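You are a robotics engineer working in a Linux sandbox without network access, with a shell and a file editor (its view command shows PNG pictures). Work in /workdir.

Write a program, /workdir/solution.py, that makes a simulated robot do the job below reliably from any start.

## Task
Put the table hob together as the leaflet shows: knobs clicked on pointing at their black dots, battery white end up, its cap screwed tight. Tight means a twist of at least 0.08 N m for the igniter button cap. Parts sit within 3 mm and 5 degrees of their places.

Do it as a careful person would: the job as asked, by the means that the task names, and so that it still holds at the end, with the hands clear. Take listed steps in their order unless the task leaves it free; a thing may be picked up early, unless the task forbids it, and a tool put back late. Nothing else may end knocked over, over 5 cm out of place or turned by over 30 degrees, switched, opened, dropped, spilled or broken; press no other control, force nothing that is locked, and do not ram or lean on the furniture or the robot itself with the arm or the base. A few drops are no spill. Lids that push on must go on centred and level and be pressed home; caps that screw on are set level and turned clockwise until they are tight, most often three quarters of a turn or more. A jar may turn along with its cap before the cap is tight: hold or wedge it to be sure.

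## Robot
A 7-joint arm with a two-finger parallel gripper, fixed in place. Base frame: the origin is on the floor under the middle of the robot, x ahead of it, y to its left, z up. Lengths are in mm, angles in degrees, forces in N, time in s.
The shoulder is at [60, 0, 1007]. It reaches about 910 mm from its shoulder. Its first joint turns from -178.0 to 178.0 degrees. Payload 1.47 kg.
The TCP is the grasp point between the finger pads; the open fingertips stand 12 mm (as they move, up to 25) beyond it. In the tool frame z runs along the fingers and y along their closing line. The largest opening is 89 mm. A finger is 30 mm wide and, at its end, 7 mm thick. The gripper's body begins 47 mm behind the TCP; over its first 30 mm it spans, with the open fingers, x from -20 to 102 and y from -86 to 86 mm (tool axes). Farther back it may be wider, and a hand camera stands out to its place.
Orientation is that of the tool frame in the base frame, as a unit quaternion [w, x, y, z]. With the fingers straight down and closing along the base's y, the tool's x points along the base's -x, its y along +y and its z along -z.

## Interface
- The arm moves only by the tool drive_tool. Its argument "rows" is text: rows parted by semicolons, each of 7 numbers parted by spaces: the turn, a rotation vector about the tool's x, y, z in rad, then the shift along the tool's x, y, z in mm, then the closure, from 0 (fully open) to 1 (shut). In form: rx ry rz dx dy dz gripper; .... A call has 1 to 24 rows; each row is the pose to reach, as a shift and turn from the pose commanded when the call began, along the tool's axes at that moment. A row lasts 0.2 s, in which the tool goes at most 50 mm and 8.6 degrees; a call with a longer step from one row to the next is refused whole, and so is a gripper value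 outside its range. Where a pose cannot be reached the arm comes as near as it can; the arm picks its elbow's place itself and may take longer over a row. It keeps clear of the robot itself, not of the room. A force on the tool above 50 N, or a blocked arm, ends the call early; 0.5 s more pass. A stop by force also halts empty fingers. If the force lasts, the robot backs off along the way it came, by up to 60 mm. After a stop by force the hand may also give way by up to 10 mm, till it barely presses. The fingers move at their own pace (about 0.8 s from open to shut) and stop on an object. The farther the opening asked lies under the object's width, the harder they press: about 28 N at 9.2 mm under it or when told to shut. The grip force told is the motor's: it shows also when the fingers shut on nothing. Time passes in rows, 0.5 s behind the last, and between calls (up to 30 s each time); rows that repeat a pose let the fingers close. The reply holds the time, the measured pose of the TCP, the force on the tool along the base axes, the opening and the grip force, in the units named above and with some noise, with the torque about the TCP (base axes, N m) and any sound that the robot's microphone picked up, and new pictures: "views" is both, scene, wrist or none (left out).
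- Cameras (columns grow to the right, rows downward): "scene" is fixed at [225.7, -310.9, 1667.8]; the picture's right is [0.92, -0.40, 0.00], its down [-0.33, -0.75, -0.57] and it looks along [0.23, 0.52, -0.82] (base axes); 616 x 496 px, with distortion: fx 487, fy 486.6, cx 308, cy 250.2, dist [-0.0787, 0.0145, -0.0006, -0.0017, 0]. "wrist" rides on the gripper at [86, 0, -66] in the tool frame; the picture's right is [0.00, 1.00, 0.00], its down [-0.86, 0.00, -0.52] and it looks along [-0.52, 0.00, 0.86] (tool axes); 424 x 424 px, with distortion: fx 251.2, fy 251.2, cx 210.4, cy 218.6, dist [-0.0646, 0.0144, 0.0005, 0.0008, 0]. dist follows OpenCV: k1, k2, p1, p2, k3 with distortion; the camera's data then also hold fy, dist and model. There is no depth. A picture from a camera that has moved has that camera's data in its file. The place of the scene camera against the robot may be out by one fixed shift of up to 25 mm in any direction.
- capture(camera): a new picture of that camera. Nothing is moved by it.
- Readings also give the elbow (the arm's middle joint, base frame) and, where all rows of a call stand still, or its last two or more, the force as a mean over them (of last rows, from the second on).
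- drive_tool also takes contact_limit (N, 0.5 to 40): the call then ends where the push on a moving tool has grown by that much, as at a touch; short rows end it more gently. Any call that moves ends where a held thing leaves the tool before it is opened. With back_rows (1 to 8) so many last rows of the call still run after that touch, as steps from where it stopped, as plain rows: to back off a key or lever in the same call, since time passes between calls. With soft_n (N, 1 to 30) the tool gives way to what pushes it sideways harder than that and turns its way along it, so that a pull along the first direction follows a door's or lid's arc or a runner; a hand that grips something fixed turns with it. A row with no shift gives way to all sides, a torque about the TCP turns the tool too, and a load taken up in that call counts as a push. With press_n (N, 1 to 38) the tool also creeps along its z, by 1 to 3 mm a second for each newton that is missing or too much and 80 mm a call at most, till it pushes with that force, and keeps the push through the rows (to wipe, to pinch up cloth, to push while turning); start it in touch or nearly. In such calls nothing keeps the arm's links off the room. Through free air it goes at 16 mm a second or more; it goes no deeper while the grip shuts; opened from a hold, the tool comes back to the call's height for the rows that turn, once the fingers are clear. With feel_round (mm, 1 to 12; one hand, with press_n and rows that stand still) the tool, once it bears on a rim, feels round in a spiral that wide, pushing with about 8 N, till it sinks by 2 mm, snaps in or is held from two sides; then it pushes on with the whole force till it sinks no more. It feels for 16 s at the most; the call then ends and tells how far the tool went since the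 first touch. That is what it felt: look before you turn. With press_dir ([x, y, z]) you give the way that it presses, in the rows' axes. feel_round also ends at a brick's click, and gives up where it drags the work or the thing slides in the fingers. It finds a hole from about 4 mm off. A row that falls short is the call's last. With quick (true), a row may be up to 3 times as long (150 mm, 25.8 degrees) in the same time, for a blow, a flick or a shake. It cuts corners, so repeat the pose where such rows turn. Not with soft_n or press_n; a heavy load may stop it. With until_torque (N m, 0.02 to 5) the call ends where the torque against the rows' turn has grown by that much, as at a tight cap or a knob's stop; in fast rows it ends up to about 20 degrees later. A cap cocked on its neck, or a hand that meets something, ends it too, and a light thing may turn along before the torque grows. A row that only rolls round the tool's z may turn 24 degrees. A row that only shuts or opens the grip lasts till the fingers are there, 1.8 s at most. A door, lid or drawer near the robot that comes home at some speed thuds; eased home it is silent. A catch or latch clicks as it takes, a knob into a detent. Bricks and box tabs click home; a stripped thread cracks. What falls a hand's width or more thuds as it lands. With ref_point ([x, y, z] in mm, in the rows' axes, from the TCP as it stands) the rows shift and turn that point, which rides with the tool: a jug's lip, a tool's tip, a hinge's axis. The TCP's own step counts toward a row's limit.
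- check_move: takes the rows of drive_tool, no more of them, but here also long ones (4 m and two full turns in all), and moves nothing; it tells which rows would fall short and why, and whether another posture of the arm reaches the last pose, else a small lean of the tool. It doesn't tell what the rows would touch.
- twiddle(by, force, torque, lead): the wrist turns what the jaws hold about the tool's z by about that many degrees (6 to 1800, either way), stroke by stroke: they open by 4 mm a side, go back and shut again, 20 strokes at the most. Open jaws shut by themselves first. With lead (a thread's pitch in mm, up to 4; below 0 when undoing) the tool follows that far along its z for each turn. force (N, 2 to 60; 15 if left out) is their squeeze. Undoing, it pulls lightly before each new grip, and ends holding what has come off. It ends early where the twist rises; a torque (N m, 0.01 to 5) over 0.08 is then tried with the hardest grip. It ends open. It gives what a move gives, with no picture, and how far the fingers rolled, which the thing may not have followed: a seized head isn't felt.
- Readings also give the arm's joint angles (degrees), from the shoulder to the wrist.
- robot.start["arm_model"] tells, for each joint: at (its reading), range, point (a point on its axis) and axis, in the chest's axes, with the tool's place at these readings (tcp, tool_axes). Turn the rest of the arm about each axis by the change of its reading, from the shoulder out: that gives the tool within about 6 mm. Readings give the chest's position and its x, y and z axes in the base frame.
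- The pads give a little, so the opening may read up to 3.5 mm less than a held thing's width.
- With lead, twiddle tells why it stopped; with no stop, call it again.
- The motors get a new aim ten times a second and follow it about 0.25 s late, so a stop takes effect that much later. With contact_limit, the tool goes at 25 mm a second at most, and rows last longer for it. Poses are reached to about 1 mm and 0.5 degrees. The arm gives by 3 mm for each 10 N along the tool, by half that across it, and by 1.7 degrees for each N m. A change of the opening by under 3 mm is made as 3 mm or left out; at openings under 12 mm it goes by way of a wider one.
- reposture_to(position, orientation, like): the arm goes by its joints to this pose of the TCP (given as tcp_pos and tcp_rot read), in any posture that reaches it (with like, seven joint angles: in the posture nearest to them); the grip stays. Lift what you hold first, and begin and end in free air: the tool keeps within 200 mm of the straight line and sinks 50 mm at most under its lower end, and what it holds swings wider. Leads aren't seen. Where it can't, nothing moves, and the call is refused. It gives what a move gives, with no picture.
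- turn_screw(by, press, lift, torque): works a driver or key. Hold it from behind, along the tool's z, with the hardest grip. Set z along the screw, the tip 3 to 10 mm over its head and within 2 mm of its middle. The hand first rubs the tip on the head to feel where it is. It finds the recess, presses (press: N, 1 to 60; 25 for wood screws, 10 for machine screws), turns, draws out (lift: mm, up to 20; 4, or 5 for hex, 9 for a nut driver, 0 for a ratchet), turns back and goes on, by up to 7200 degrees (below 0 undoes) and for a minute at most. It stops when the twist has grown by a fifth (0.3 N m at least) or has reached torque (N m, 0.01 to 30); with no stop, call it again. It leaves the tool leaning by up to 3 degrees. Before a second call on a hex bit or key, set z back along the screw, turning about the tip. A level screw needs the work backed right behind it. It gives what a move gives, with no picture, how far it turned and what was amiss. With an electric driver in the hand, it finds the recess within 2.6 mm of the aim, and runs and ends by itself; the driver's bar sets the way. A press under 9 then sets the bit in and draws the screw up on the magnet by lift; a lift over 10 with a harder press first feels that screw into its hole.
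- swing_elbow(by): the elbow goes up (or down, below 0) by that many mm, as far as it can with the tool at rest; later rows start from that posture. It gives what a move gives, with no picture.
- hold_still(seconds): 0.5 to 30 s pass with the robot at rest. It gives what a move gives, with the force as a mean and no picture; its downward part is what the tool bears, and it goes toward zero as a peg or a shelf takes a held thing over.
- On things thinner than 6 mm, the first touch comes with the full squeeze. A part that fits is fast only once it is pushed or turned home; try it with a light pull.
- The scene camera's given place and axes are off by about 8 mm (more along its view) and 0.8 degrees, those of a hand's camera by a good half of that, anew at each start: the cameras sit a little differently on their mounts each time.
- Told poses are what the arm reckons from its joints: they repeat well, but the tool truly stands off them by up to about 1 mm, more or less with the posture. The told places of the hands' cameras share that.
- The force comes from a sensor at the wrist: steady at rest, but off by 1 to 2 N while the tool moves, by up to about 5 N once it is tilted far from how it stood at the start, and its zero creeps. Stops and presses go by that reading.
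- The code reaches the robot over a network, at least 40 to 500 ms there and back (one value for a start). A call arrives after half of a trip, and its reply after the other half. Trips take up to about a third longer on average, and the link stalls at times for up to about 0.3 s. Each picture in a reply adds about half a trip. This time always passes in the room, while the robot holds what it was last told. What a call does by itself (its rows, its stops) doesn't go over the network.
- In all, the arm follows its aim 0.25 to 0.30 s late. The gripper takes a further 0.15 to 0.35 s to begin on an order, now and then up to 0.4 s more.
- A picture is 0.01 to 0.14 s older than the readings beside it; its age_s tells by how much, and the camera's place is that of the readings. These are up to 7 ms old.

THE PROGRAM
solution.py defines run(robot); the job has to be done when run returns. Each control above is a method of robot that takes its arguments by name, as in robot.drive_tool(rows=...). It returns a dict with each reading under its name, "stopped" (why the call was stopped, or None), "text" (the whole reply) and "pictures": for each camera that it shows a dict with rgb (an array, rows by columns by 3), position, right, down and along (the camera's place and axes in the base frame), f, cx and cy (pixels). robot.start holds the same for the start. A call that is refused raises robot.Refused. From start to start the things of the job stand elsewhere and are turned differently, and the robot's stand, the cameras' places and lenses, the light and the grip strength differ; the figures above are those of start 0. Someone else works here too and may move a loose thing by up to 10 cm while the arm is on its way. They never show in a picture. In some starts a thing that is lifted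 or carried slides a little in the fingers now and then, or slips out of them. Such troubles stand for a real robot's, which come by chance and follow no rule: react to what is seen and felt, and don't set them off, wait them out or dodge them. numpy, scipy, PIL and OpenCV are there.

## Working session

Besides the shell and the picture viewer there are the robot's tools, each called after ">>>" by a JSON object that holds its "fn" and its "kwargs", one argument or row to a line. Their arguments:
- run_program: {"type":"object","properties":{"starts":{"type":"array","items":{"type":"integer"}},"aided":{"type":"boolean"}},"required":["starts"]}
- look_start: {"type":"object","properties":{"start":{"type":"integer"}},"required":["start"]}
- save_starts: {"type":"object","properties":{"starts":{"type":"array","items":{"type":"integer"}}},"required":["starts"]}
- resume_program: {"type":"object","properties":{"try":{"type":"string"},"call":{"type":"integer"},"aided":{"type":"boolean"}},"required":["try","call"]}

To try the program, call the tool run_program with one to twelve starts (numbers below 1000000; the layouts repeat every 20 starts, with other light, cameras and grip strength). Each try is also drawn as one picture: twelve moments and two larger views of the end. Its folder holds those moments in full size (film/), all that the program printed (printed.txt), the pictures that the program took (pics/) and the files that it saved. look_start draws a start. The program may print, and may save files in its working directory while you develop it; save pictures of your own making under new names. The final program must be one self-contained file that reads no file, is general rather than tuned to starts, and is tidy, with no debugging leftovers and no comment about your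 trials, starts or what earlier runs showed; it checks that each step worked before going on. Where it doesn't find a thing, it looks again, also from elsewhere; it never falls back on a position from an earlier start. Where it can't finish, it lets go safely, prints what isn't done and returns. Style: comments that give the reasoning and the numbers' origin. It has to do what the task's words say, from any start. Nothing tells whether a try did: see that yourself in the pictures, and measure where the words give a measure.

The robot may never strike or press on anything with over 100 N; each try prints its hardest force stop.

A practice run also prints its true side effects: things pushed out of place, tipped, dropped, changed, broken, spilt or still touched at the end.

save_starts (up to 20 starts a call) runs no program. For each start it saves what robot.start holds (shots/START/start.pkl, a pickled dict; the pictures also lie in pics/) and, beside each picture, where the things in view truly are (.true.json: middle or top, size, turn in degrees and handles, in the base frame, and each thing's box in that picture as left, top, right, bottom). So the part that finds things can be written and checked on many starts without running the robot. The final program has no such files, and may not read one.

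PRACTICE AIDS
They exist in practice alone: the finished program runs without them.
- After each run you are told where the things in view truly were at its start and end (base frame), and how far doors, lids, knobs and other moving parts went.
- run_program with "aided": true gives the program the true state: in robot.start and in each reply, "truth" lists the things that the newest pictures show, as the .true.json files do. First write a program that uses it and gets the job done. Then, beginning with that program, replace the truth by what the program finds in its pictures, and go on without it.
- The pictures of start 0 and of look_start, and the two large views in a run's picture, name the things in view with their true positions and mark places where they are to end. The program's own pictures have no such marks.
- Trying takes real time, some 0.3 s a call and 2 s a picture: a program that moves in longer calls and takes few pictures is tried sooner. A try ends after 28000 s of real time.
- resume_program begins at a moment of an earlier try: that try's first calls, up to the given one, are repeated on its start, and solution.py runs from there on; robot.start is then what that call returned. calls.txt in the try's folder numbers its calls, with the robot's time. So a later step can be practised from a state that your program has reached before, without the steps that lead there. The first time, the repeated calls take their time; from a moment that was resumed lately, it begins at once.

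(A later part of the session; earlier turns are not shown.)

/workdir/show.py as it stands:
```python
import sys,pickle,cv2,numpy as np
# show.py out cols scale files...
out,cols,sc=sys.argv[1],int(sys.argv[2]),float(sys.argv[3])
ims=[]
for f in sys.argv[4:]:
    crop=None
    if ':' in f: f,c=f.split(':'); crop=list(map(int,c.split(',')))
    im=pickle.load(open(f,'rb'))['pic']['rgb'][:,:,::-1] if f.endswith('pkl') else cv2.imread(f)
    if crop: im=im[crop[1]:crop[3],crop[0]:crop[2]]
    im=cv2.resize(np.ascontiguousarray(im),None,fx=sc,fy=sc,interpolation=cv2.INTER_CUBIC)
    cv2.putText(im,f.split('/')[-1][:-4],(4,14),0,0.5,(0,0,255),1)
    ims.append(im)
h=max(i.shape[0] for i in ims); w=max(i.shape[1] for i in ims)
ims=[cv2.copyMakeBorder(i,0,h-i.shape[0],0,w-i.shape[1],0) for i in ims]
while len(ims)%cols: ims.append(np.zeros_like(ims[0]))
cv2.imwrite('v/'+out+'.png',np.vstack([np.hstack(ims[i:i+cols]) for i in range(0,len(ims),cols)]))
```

View /workdir/v/a.png

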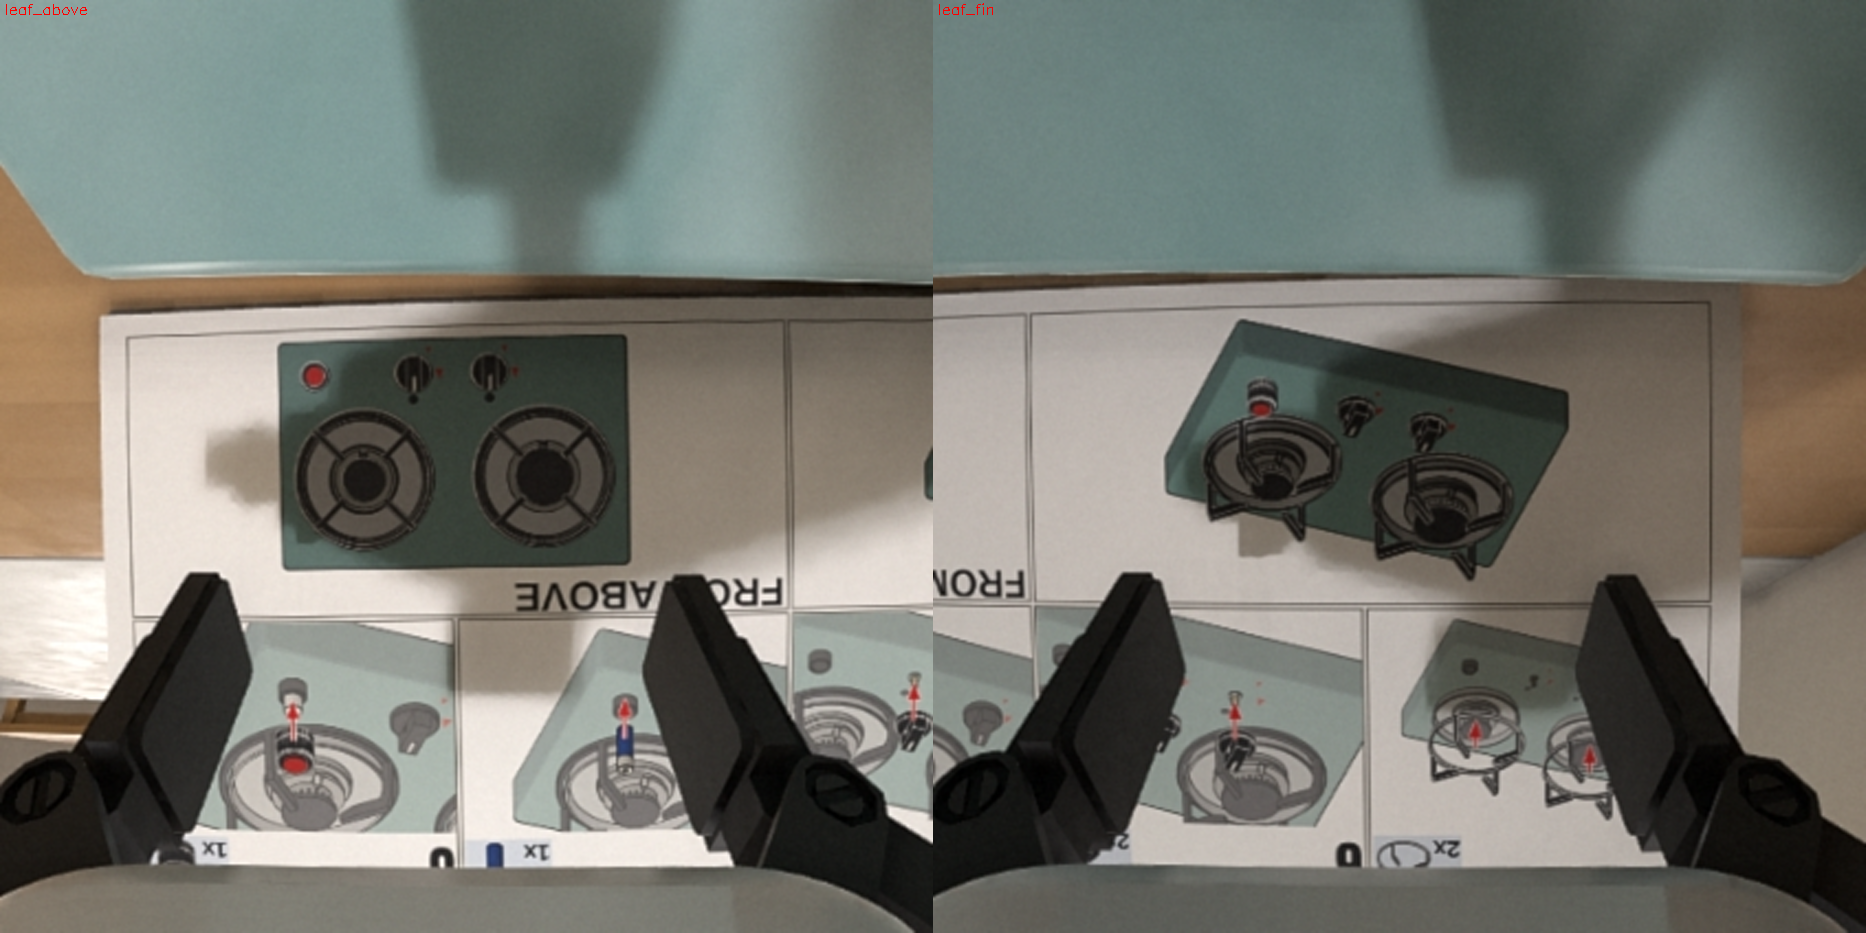

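View /workdir/v/b.png

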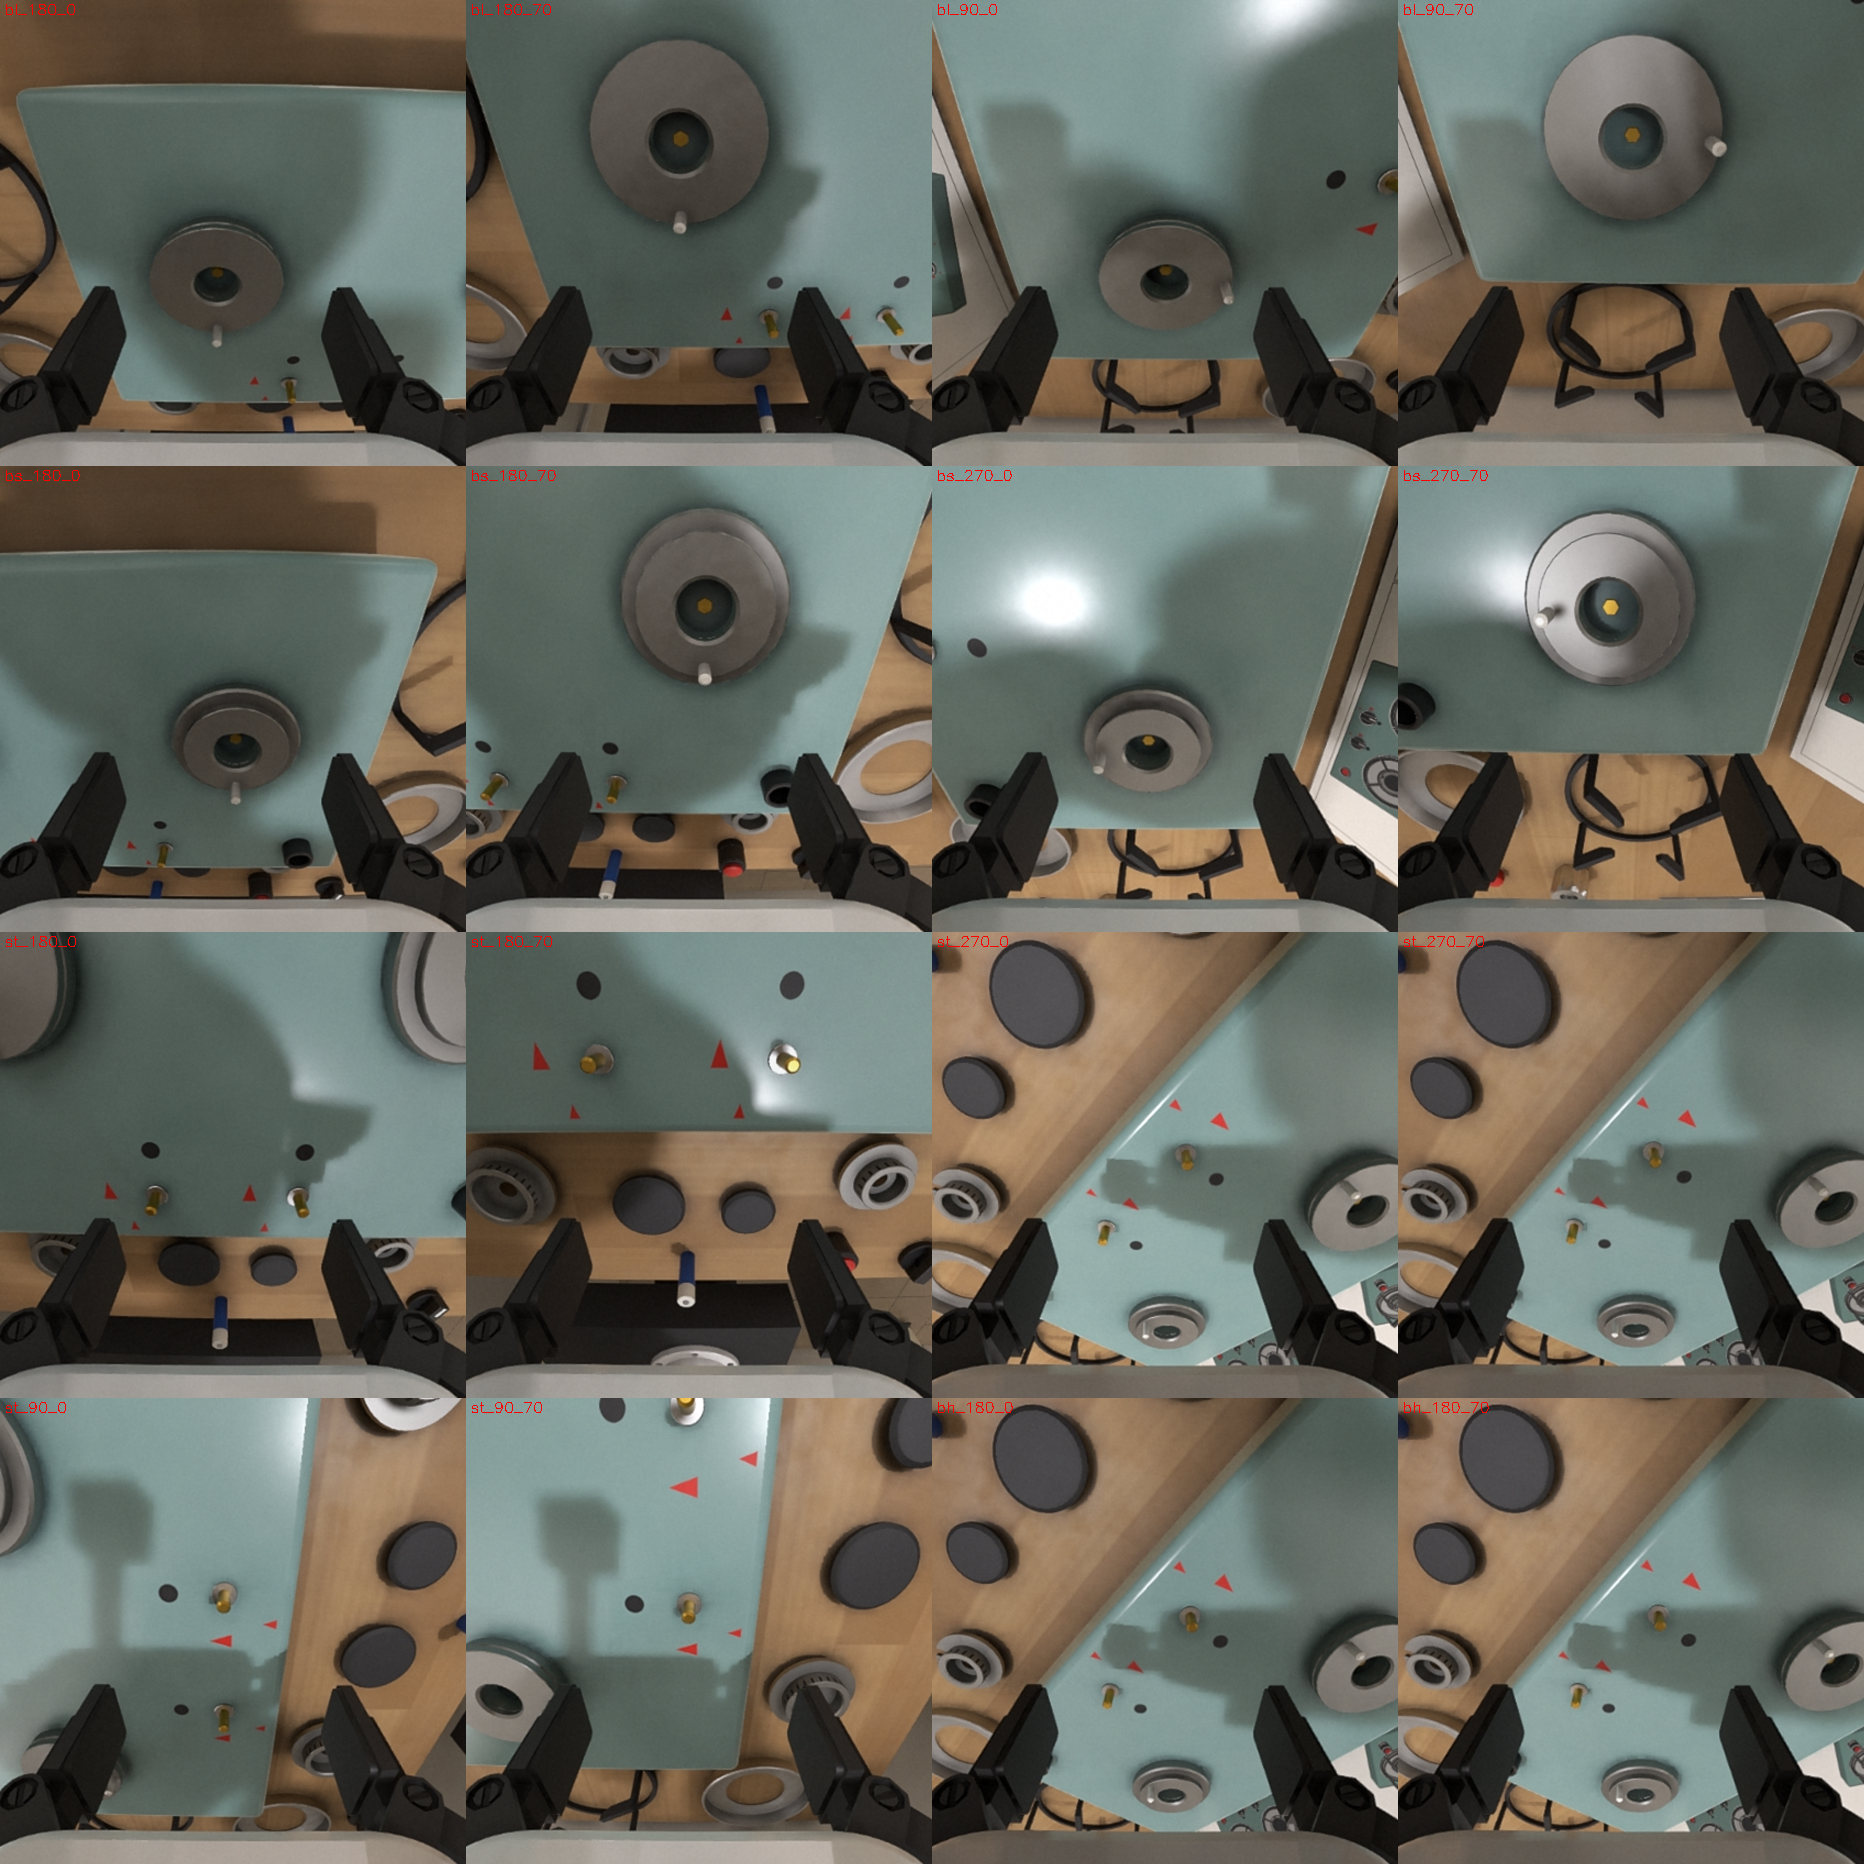

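View /workdir/v/c.png

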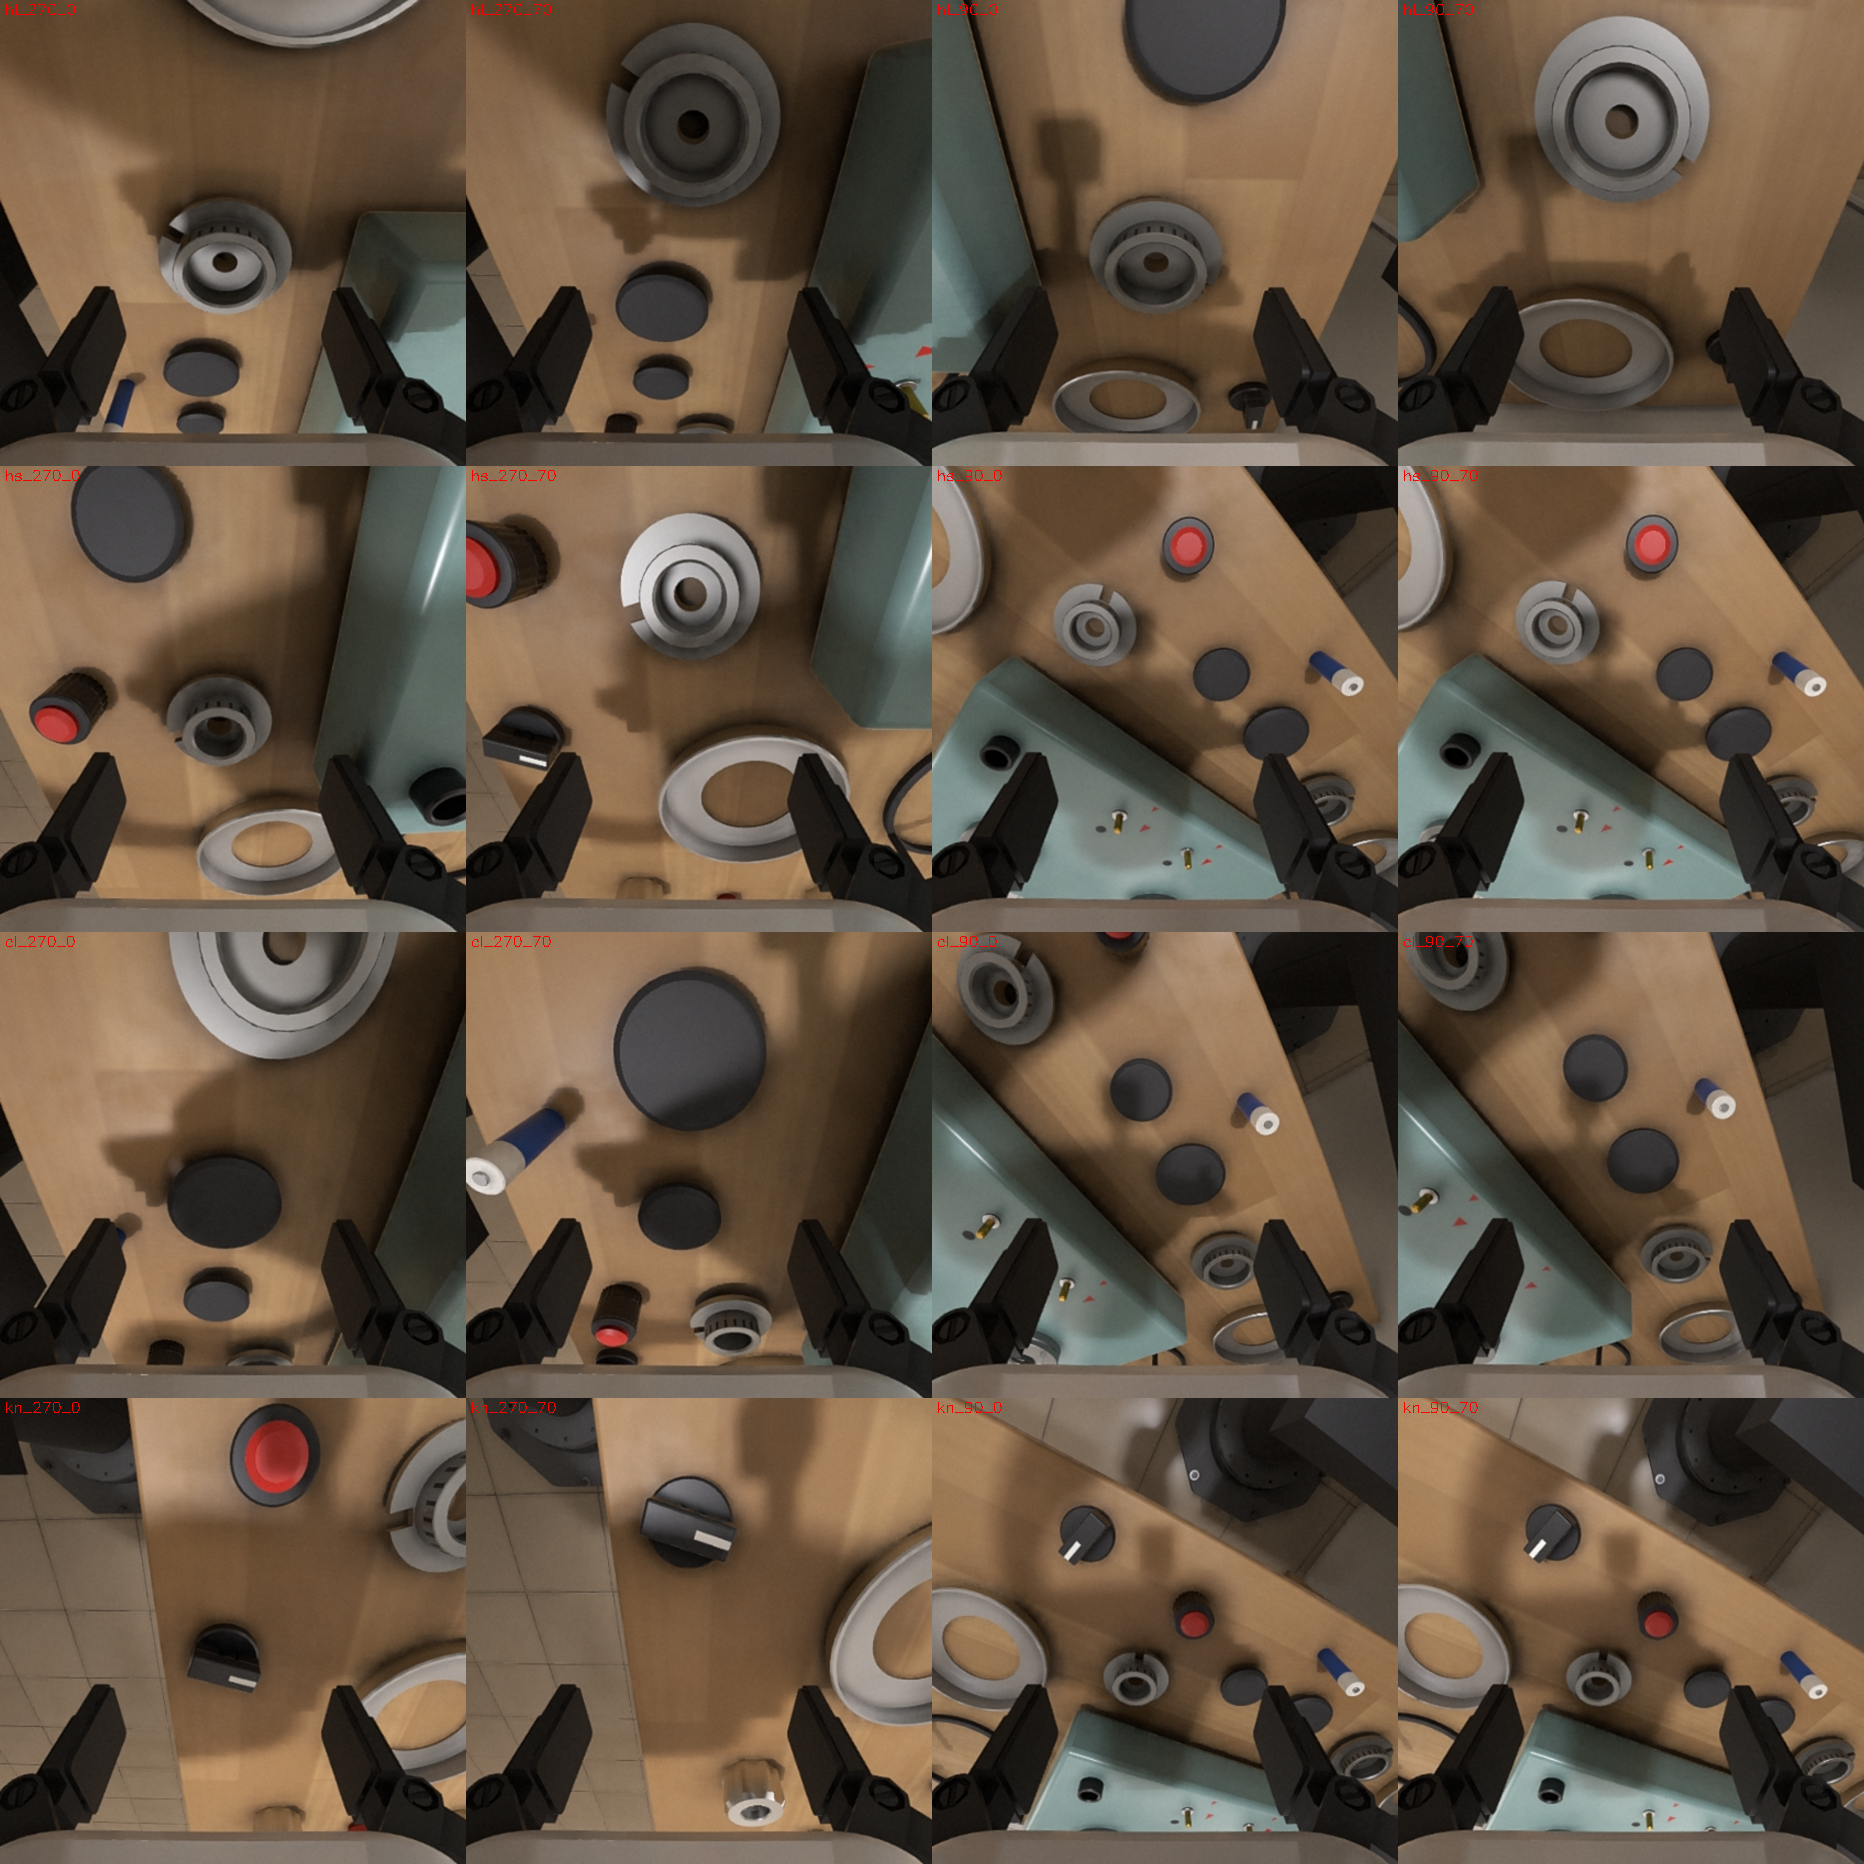

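View /workdir/v/d.png

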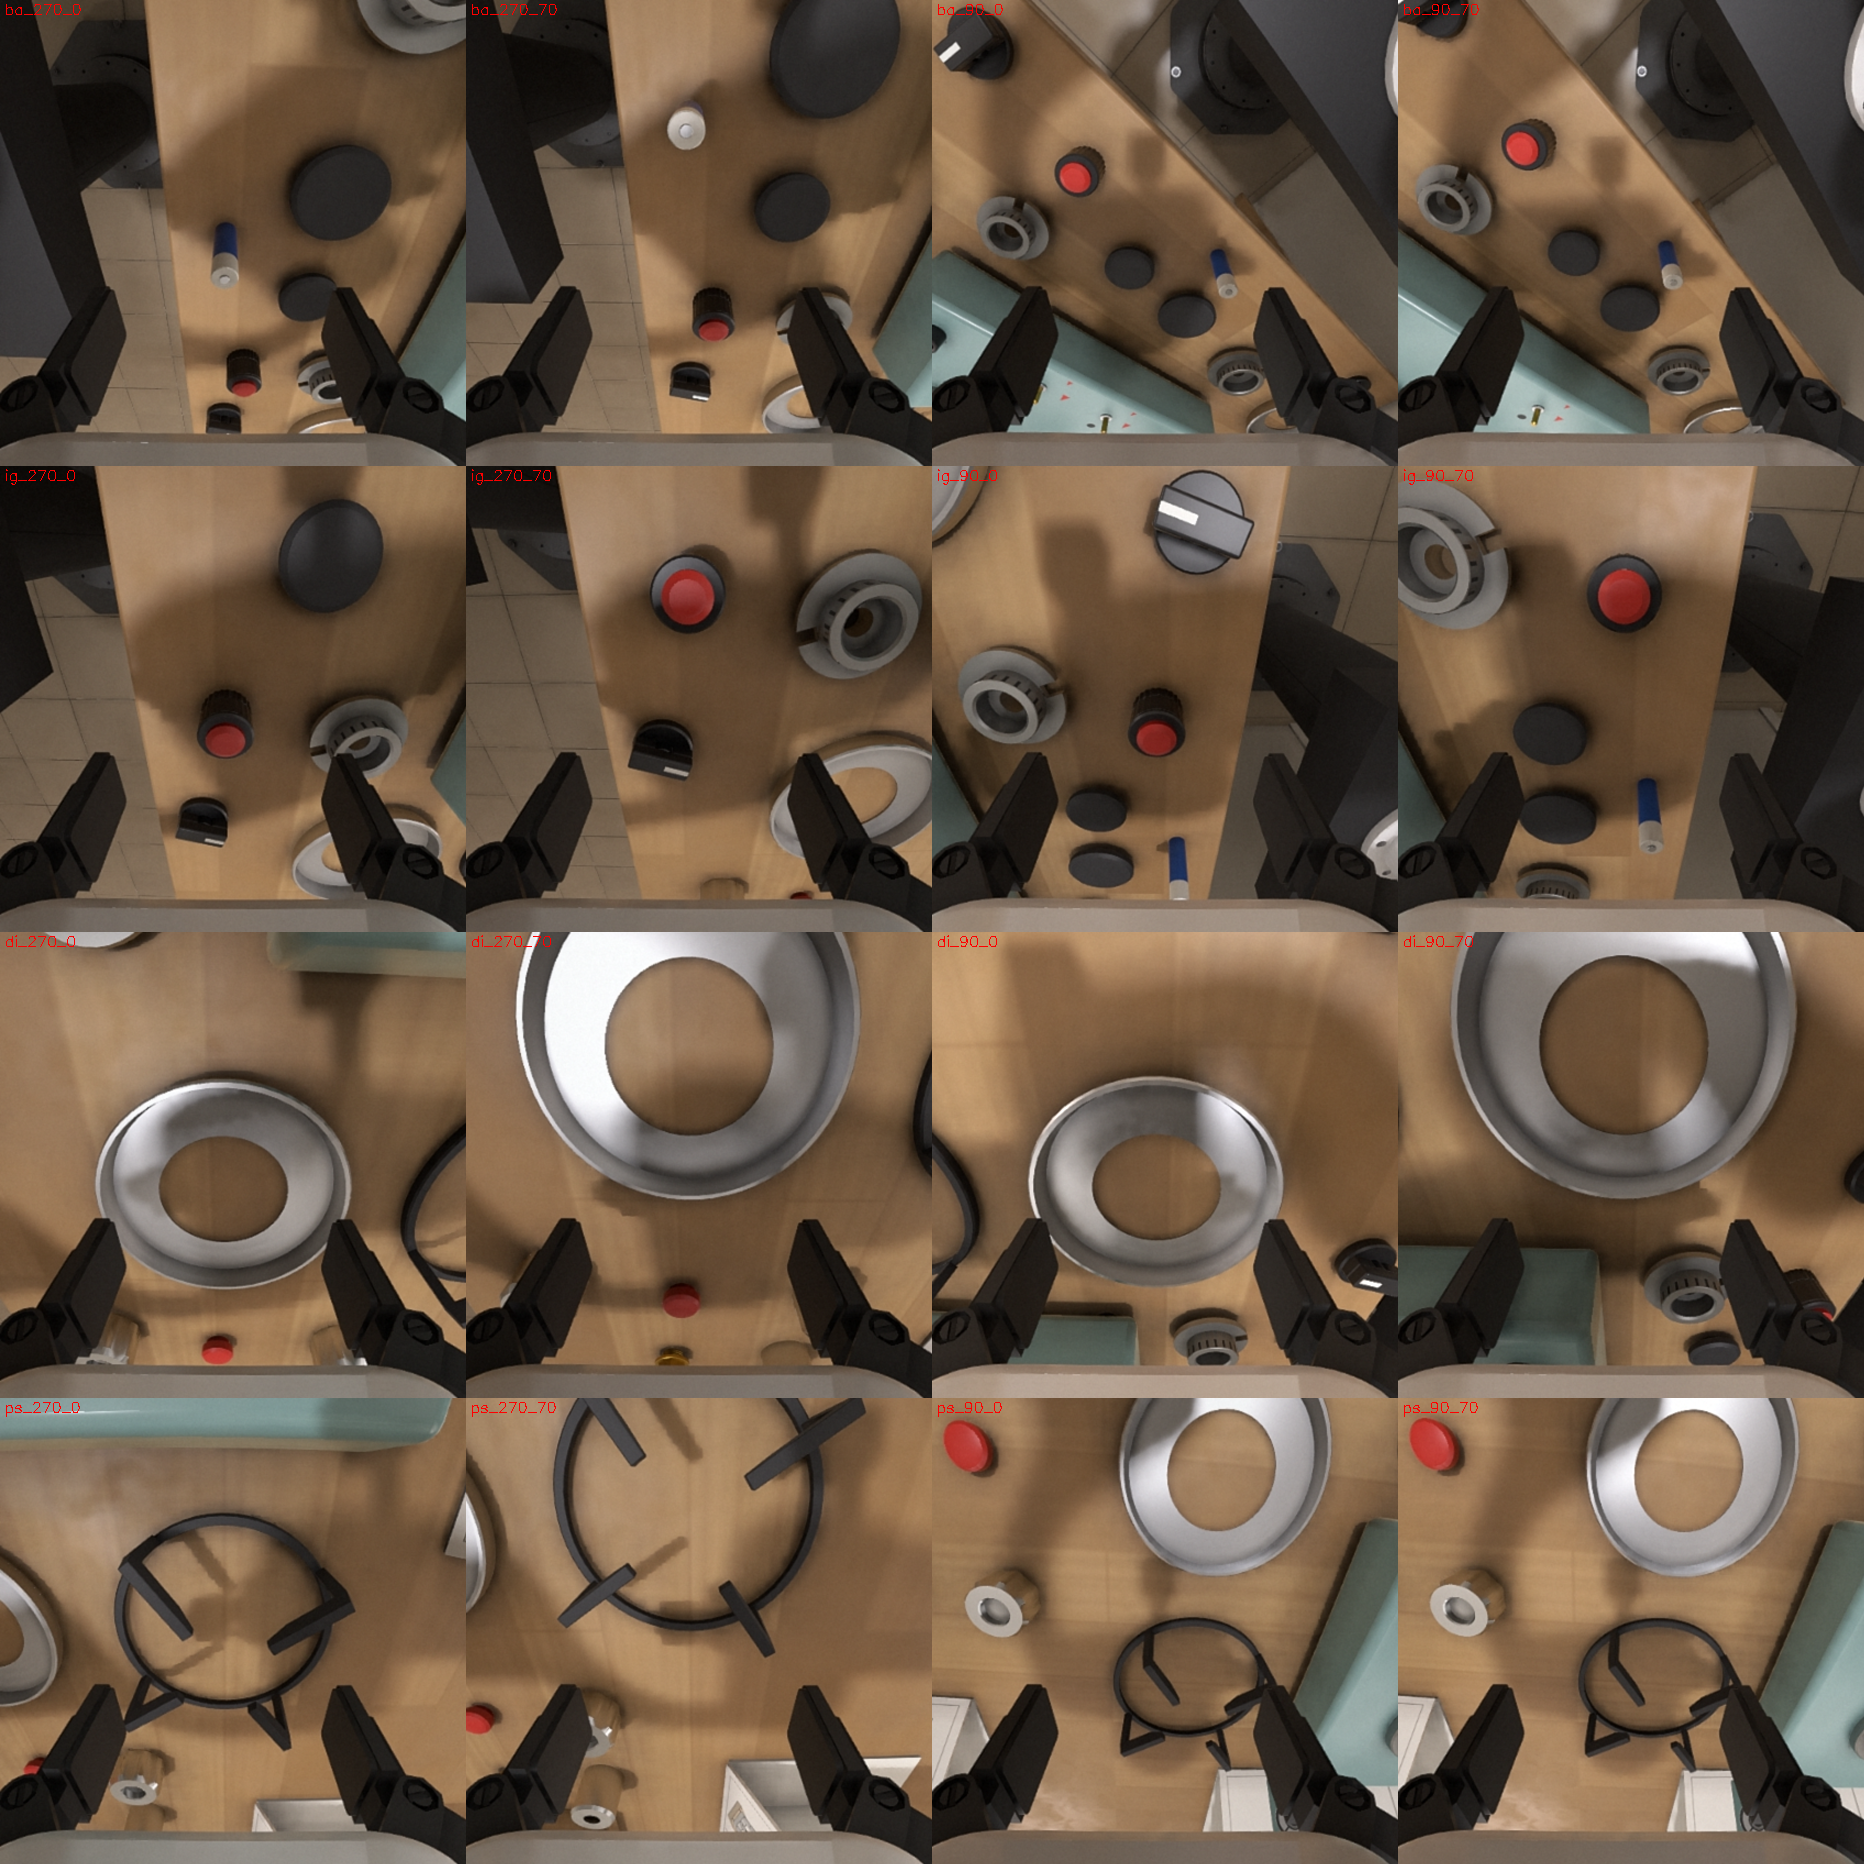

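```bash
cd /workdir; R=runs/004_start4; python3 show.py a 4 4.6 $R/st_180_70.pkl:70,70,170,170 $R/st_180_70.pkl:240,70,340,170 $R/st_90_0.pkl:150,130,250,230 $R/st_90_70.pkl:150,140,250,240 $R/hs_270_0.pkl:324,250,424,350 $R/hs_270_0.pkl:15,170,115,270 $R/kn_270_0.pkl:155,185,255,285 $R/kn_270_70.pkl:155,60,255,160 $R/hs_270_0.pkl:150,180,250,280 $R/bs_270_0.pkl:135,195,235,295 $R/cl_270_70.pkl:190,310,290,410 $R/cl_270_70.pkl:0,140,100,240
```

```text
(no output)
```

View /workdir/v/a.png

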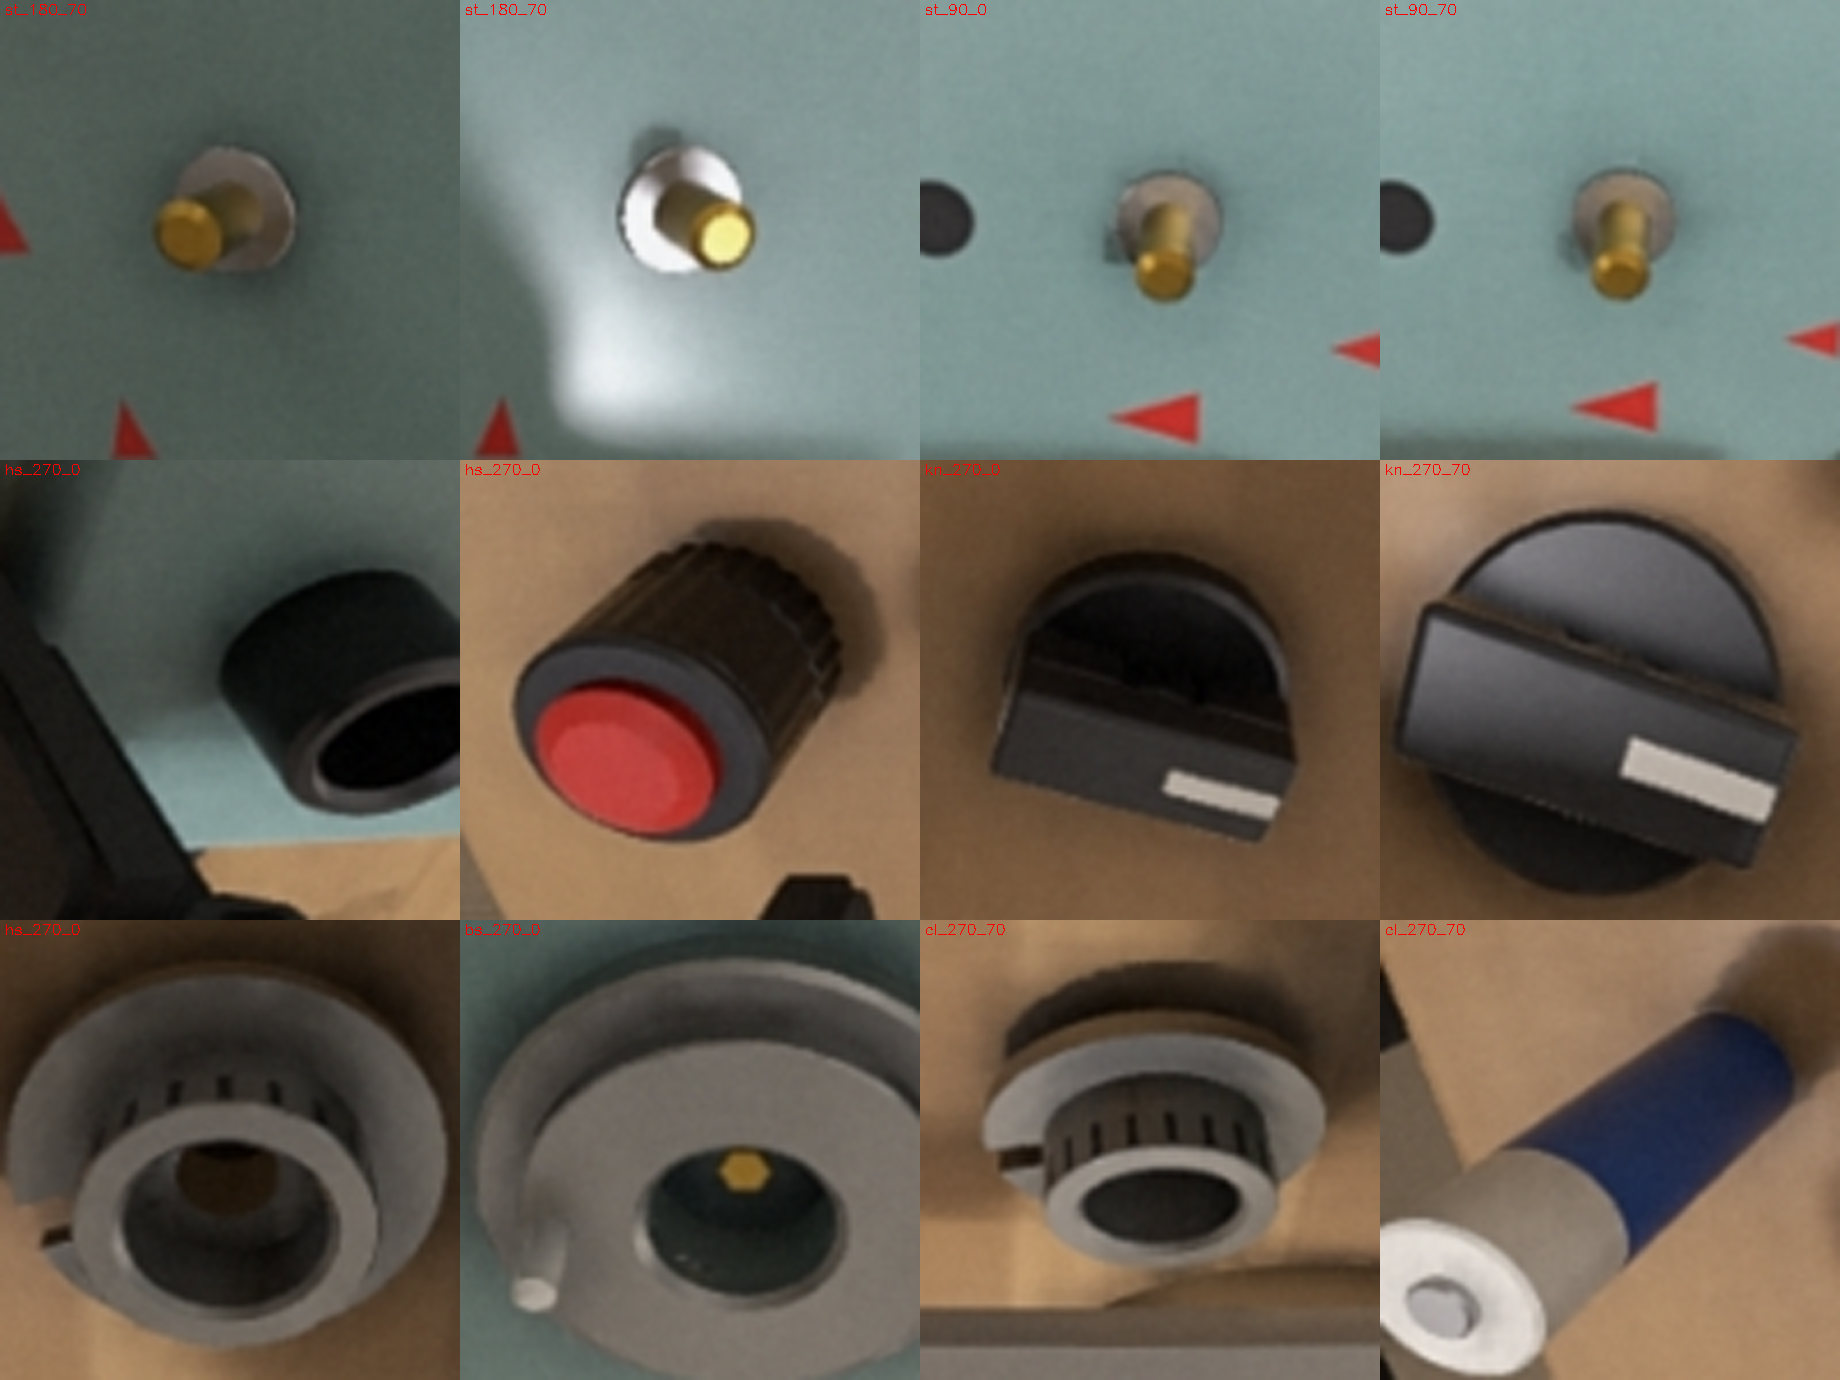

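```bash
cd /workdir; cat > meas.py <<'E'
import numpy as np, cv2, pickle, glob
from scipy.spatial.transform import Rotation as Rot
from scipy.optimize import least_squares
class View:
    def __init__(s,f):
        d=pickle.load(open(f,'rb')); p=d['pic']; s.name=f.split('/')[-1][:-4]; s.pic=p
        s.rgb=p['rgb']; s.img=np.sqrt(cv2.GaussianBlur(p['rgb'].astype(np.float32),(0,0),0.6)+4)
        s.img=cv2.GaussianBlur(p['rgb'].astype(np.float32),(0,0),0.6)
        s.R0=np.array([p['right'],p['down'],p['along']]).T; s.p0=np.array(p['position'])
        s.tcp=d['tcp']; s.Rt=d['R']; s.w=d.get('w',88.8); s.set(np.zeros(6)); s.truth=d.get('truth')
    def set(s,m,df=0):
        s.R=s.R0@Rot.from_rotvec(np.radians(m[3:6])).as_matrix(); s.p=s.p0+s.R0@m[:3]; s.df=df
    def proj(s,P):
        q=(P-s.p)@s.R; z=np.maximum(q[...,2],1e-3); x=q[...,0]/z; y=q[...,1]/z
        k1,k2,p1,p2,k3=s.pic['dist']; r2=np.minimum(x*x+y*y,4); k=1+k1*r2+k2*r2*r2
        u=x*k+2*p1*x*y+p2*(r2+2*x*x); v=y*k+p1*(r2+2*y*y)+2*p2*x*y
        return np.stack([u*(s.pic['f']+s.df)+s.pic['cx'],v*(s.pic['fy']+s.df)+s.pic['cy']],-1)
    def ray(s,uv):
        p=s.pic; K=np.array([[p['f'],0,p['cx']],[0,p['fy'],p['cy']],[0,0,1]])
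        x=cv2.undistortPoints(np.array(uv,float).reshape(-1,1,2),K,np.array(p['dist'])).reshape(-1,2)
        return np.c_[x,np.ones(len(x))]@s.R.T
    def onz(s,uv,z):
        r=s.ray(uv); return s.p+r*((z-s.p[2])/r[:,2:3])
    def free(s,P):
        uv=s.proj(P); ok=(uv[:,0]>4)&(uv[:,0]<419)&(uv[:,1]>4)&(uv[:,1]<380)&(((P-s.p)@s.R)[:,2]>20)
        if s.w>80: ok&=~((uv[:,1]>250)&((uv[:,0]<128)|(uv[:,0]>284)))
        return ok
def edges(v,P,T,reach):
    uv=v.proj(P); t=v.proj(P+0.1*T)-uv; t/=np.linalg.norm(t,axis=1)[:,None]+1e-9; n=np.c_[-t[:,1],t[:,0]]
    o=np.arange(-reach-1,reach+1.01,0.25)
    prof=0
    for k in (-1,0,1):
        q=(uv+k*t*0.7)[:,None]+o[None,:,None]*n[:,None]
        prof=prof+cv2.remap(v.img,q[...,0].astype(np.float32),q[...,1].astype(np.float32),cv2.INTER_CUBIC)/3
    g=np.linalg.norm(prof[:,4:]-prof[:,:-4],axis=2); o=o[2:-2]
    pk=(g[:,1:-1]>=g[:,2:])&(g[:,1:-1]>g[:,:-2])
    sc=g[:,1:-1]*pk*np.exp(-0.5*(o[1:-1]/reach/0.8)**2)
    i=sc.argmax(1)+1; r=np.arange(len(P))
    a,b,c=g[r,i-1],g[r,i],g[r,i+1]
    d=o[i]+0.25*np.clip(0.5*(a-c)/(a-2*b+c-1e-9),-1,1)
    w=np.clip((b-2.5)/8,0,1)*(sc.max(1)>0)
    return uv+n*d[:,None],n,w
def circ(x,y,z,r,n=48,a0=0,a1=360):
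    a=np.radians(a0+(a1-a0)*(np.arange(n)+.5)/n)
    return np.c_[x+r*np.cos(a),y+r*np.sin(a),z+0*a],np.c_[-np.sin(a),np.cos(a),0*a]
def seg(a,b,n=8,m=0.15):
    a=np.array(a,float);b=np.array(b,float);t=np.linspace(m,1-m,n)[:,None]
    return a+(b-a)*t,np.tile((b-a)/np.linalg.norm(b-a),(n,1))
def place(c,x,y,yaw,z=0):
    R=Rot.from_euler('z',yaw,degrees=True).as_matrix(); return c[0]@R.T+[x,y,z],c[1]@R.T
def fit(views,par,free,model,reaches=(6,4,3,2,1.5,1.5),vis=None,verbose=True):
    """model(par)->dict name->(P,T)"""
    def setup(par):
        m=np.array([par[k] for k in ('tx','ty','tz','rx','ry','rz')])
        for v in views: v.set(m,par.get('df',0))
        return model(par)
    for reach in reaches:
        C=setup(par); names=list(C); P=np.vstack([C[k][0] for k in names]); T=np.vstack([C[k][1] for k in names])
        lab=np.concatenate([[i]*len(C[k][0]) for i,k in enumerate(names)])
        obs=[]
        for v in views:
            ok=v.free(P)
            if vis: ok&=np.concatenate([vis(k,C[k][0],C[k][1],v,par) for k in names])
            idx=np.nonzero(ok)[0]
            if len(idx): obs.append((v,idx,*edges(v,P[idx],T[idx],reach)))
        def res(x):
            p=dict(par); p.update(zip(free,x)); C=setup(p); P=np.vstack([C[k][0] for k in names])
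            return np.concatenate([w*((v.proj(P[idx])-q)*n).sum(1) for v,idx,q,n,w in obs]+[0.02*(x-x0)])
        x0=np.array([par[k] for k in free],float)
        r=least_squares(res,x0,loss='cauchy',f_scale=reach/4,max_nfev=8)
        par.update(zip(free,map(float,r.x)))
    e=res(r.x)[:-len(free)]; L=np.concatenate([lab[o[1]] for o in obs]); W=np.concatenate([o[4] for o in obs])
    if verbose:
        print({k:round(par[k],2) for k in free})
        print({k:(round(float(np.median(np.abs(e[(L==i)&(W>.5)]))),2),int(((L==i)&(W>.5)).sum())) for i,k in enumerate(names) if ((L==i)&(W>.5)).any()})
        k=0; out=[]
        for v,idx,q,n,w in obs:
            out.append(f"{v.name}:{np.median(np.abs(e[k:k+len(idx)][w>.5])) if (w>.5).any() else 0:.2f}"); k+=len(idx)
        print(' '.join(out))
    return par
def draw(views,par,model,out,cols=3,sc=1.5,vis=None,crop=None):
    ims=[]; C=model(par)
    for v in views:
        v.set(np.array([par[k] for k in ('tx','ty','tz','rx','ry','rz')]),par.get('df',0))
        o=np.zeros(2); im=v.rgb[:,:,::-1]
        if crop:
            c=v.proj(np.vstack([c[0] for c in C.values()])).mean(0); o=np.clip(c-crop/2,0,424-crop).astype(int); im=im[o[1]:o[1]+crop,o[0]:o[0]+crop]
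        im=cv2.resize((255*(im/255.)**0.7).astype(np.uint8),None,fx=sc,fy=sc,interpolation=cv2.INTER_CUBIC)
        for k,(P,T) in C.items():
            ok=v.free(P)
            if vis: ok&=vis(k,P,T,v,par)
            for u in v.proj(P[ok]): cv2.circle(im,tuple((((u-o+.5)*sc-.5)*16).astype(int)),16,(0,255,0),-1,cv2.LINE_AA,4)
        cv2.putText(im,v.name,(4,14),0,0.5,(0,0,255),1); ims.append(im)
    while len(ims)%cols: ims.append(np.zeros_like(ims[0]))
    cv2.imwrite(f'v/{out}.png',np.vstack([np.hstack(ims[i:i+cols]) for i in range(0,len(ims),cols)]))
E
cat > t1.py <<'E'
from meas import *
R='runs/004_start4/'
def tri(obs):
    A=0;b=0
    for f,uv in obs:
        v=View(R+f+'.pkl'); r=v.ray([np.array(uv)/1.1])[0]; r/=np.linalg.norm(r); M=np.eye(3)-np.outer(r,r); A=A+M; b=b+M@v.p
    return np.linalg.solve(A,b).round(1)
print('dotL',tri([('st_180_0',(150,218)),('st_180_70',(122,53)),('st_90_0',(181,312)),('st_90_70',(168,206)),('bl_90_0',(404,179))]))
print('dotR',tri([('st_180_0',(305,220)),('st_180_70',(326,53)),('st_90_0',(168,195)),('bs_270_0',(45,182))]))
print('stemL top',tri([('st_180_0',(153,277)),('st_180_70',(122,133)),('st_90_0',(224,327)),('st_90_70',(222,217))]))
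print('pinL',tri([('bl_180_0',(217,343)),('bl_180_70',(214,227)),('bl_90_0',(296,299)),('bl_90_70',(321,149))]))
print('pinS',tri([('bs_180_0',(235,334)),('bs_180_70',(239,212)),('bs_270_0',(166,304)),('bs_270_70',(142,155))]))
print('boreL',tri([('bl_180_0',(217,285)),('bl_180_70',(215,143)),('bl_90_0',(233,283)),('bl_90_70',(233,137))]))
print('boreS',tri([('bs_180_0',(237,284)),('bs_180_70',(241,143)),('bs_270_0',(216,286)),('bs_270_70',(211,145))]))
v=View('runs/003_start4/hob_top.pkl')
for n,uv in dict(dl=(1452,385),dr=(1326,384),sl=(1452,342),tl=(1496,341),ts=(1481,302),tr=(1370,341),trs=(1354,301),well=(1160,341),c1=(1108,287),c2=(1673,293),c3=(1668,660)).items():
    print(n,v.onz([((uv[0]-933)/2.2,uv[1]/2.2)],792).round(1))
E
python3 t1.py
```

```text
dotL [503.6  39.5 796.2]
dotR [501.6 -36.4 798.1]
stemL top [477.1  38.5 810.4]
pinL [552.9  91.6 821.3]
pinS [555.6 -88.8 821.4]
boreL [582.7  90.7 810.3]
boreS [578.2 -89.4 807.8]
dl [[499.   33.8 792. ]]
dr [[498.6 -42.6 792. ]]
sl [[472.9  33.6 792. ]]
tl [[472.1  60.3 792. ]]
ts [[448.5  51.1 792. ]]
tr [[472.6 -16.  792. ]]
trs [[448.3 -25.8 792. ]]
well [[ 472.1 -144.7  792. ]]
c1 [[ 438.5 -177.8  792. ]]
c2 [[440.9 169.7 792. ]]
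c3 [[668.9 171.1 792. ]]
```

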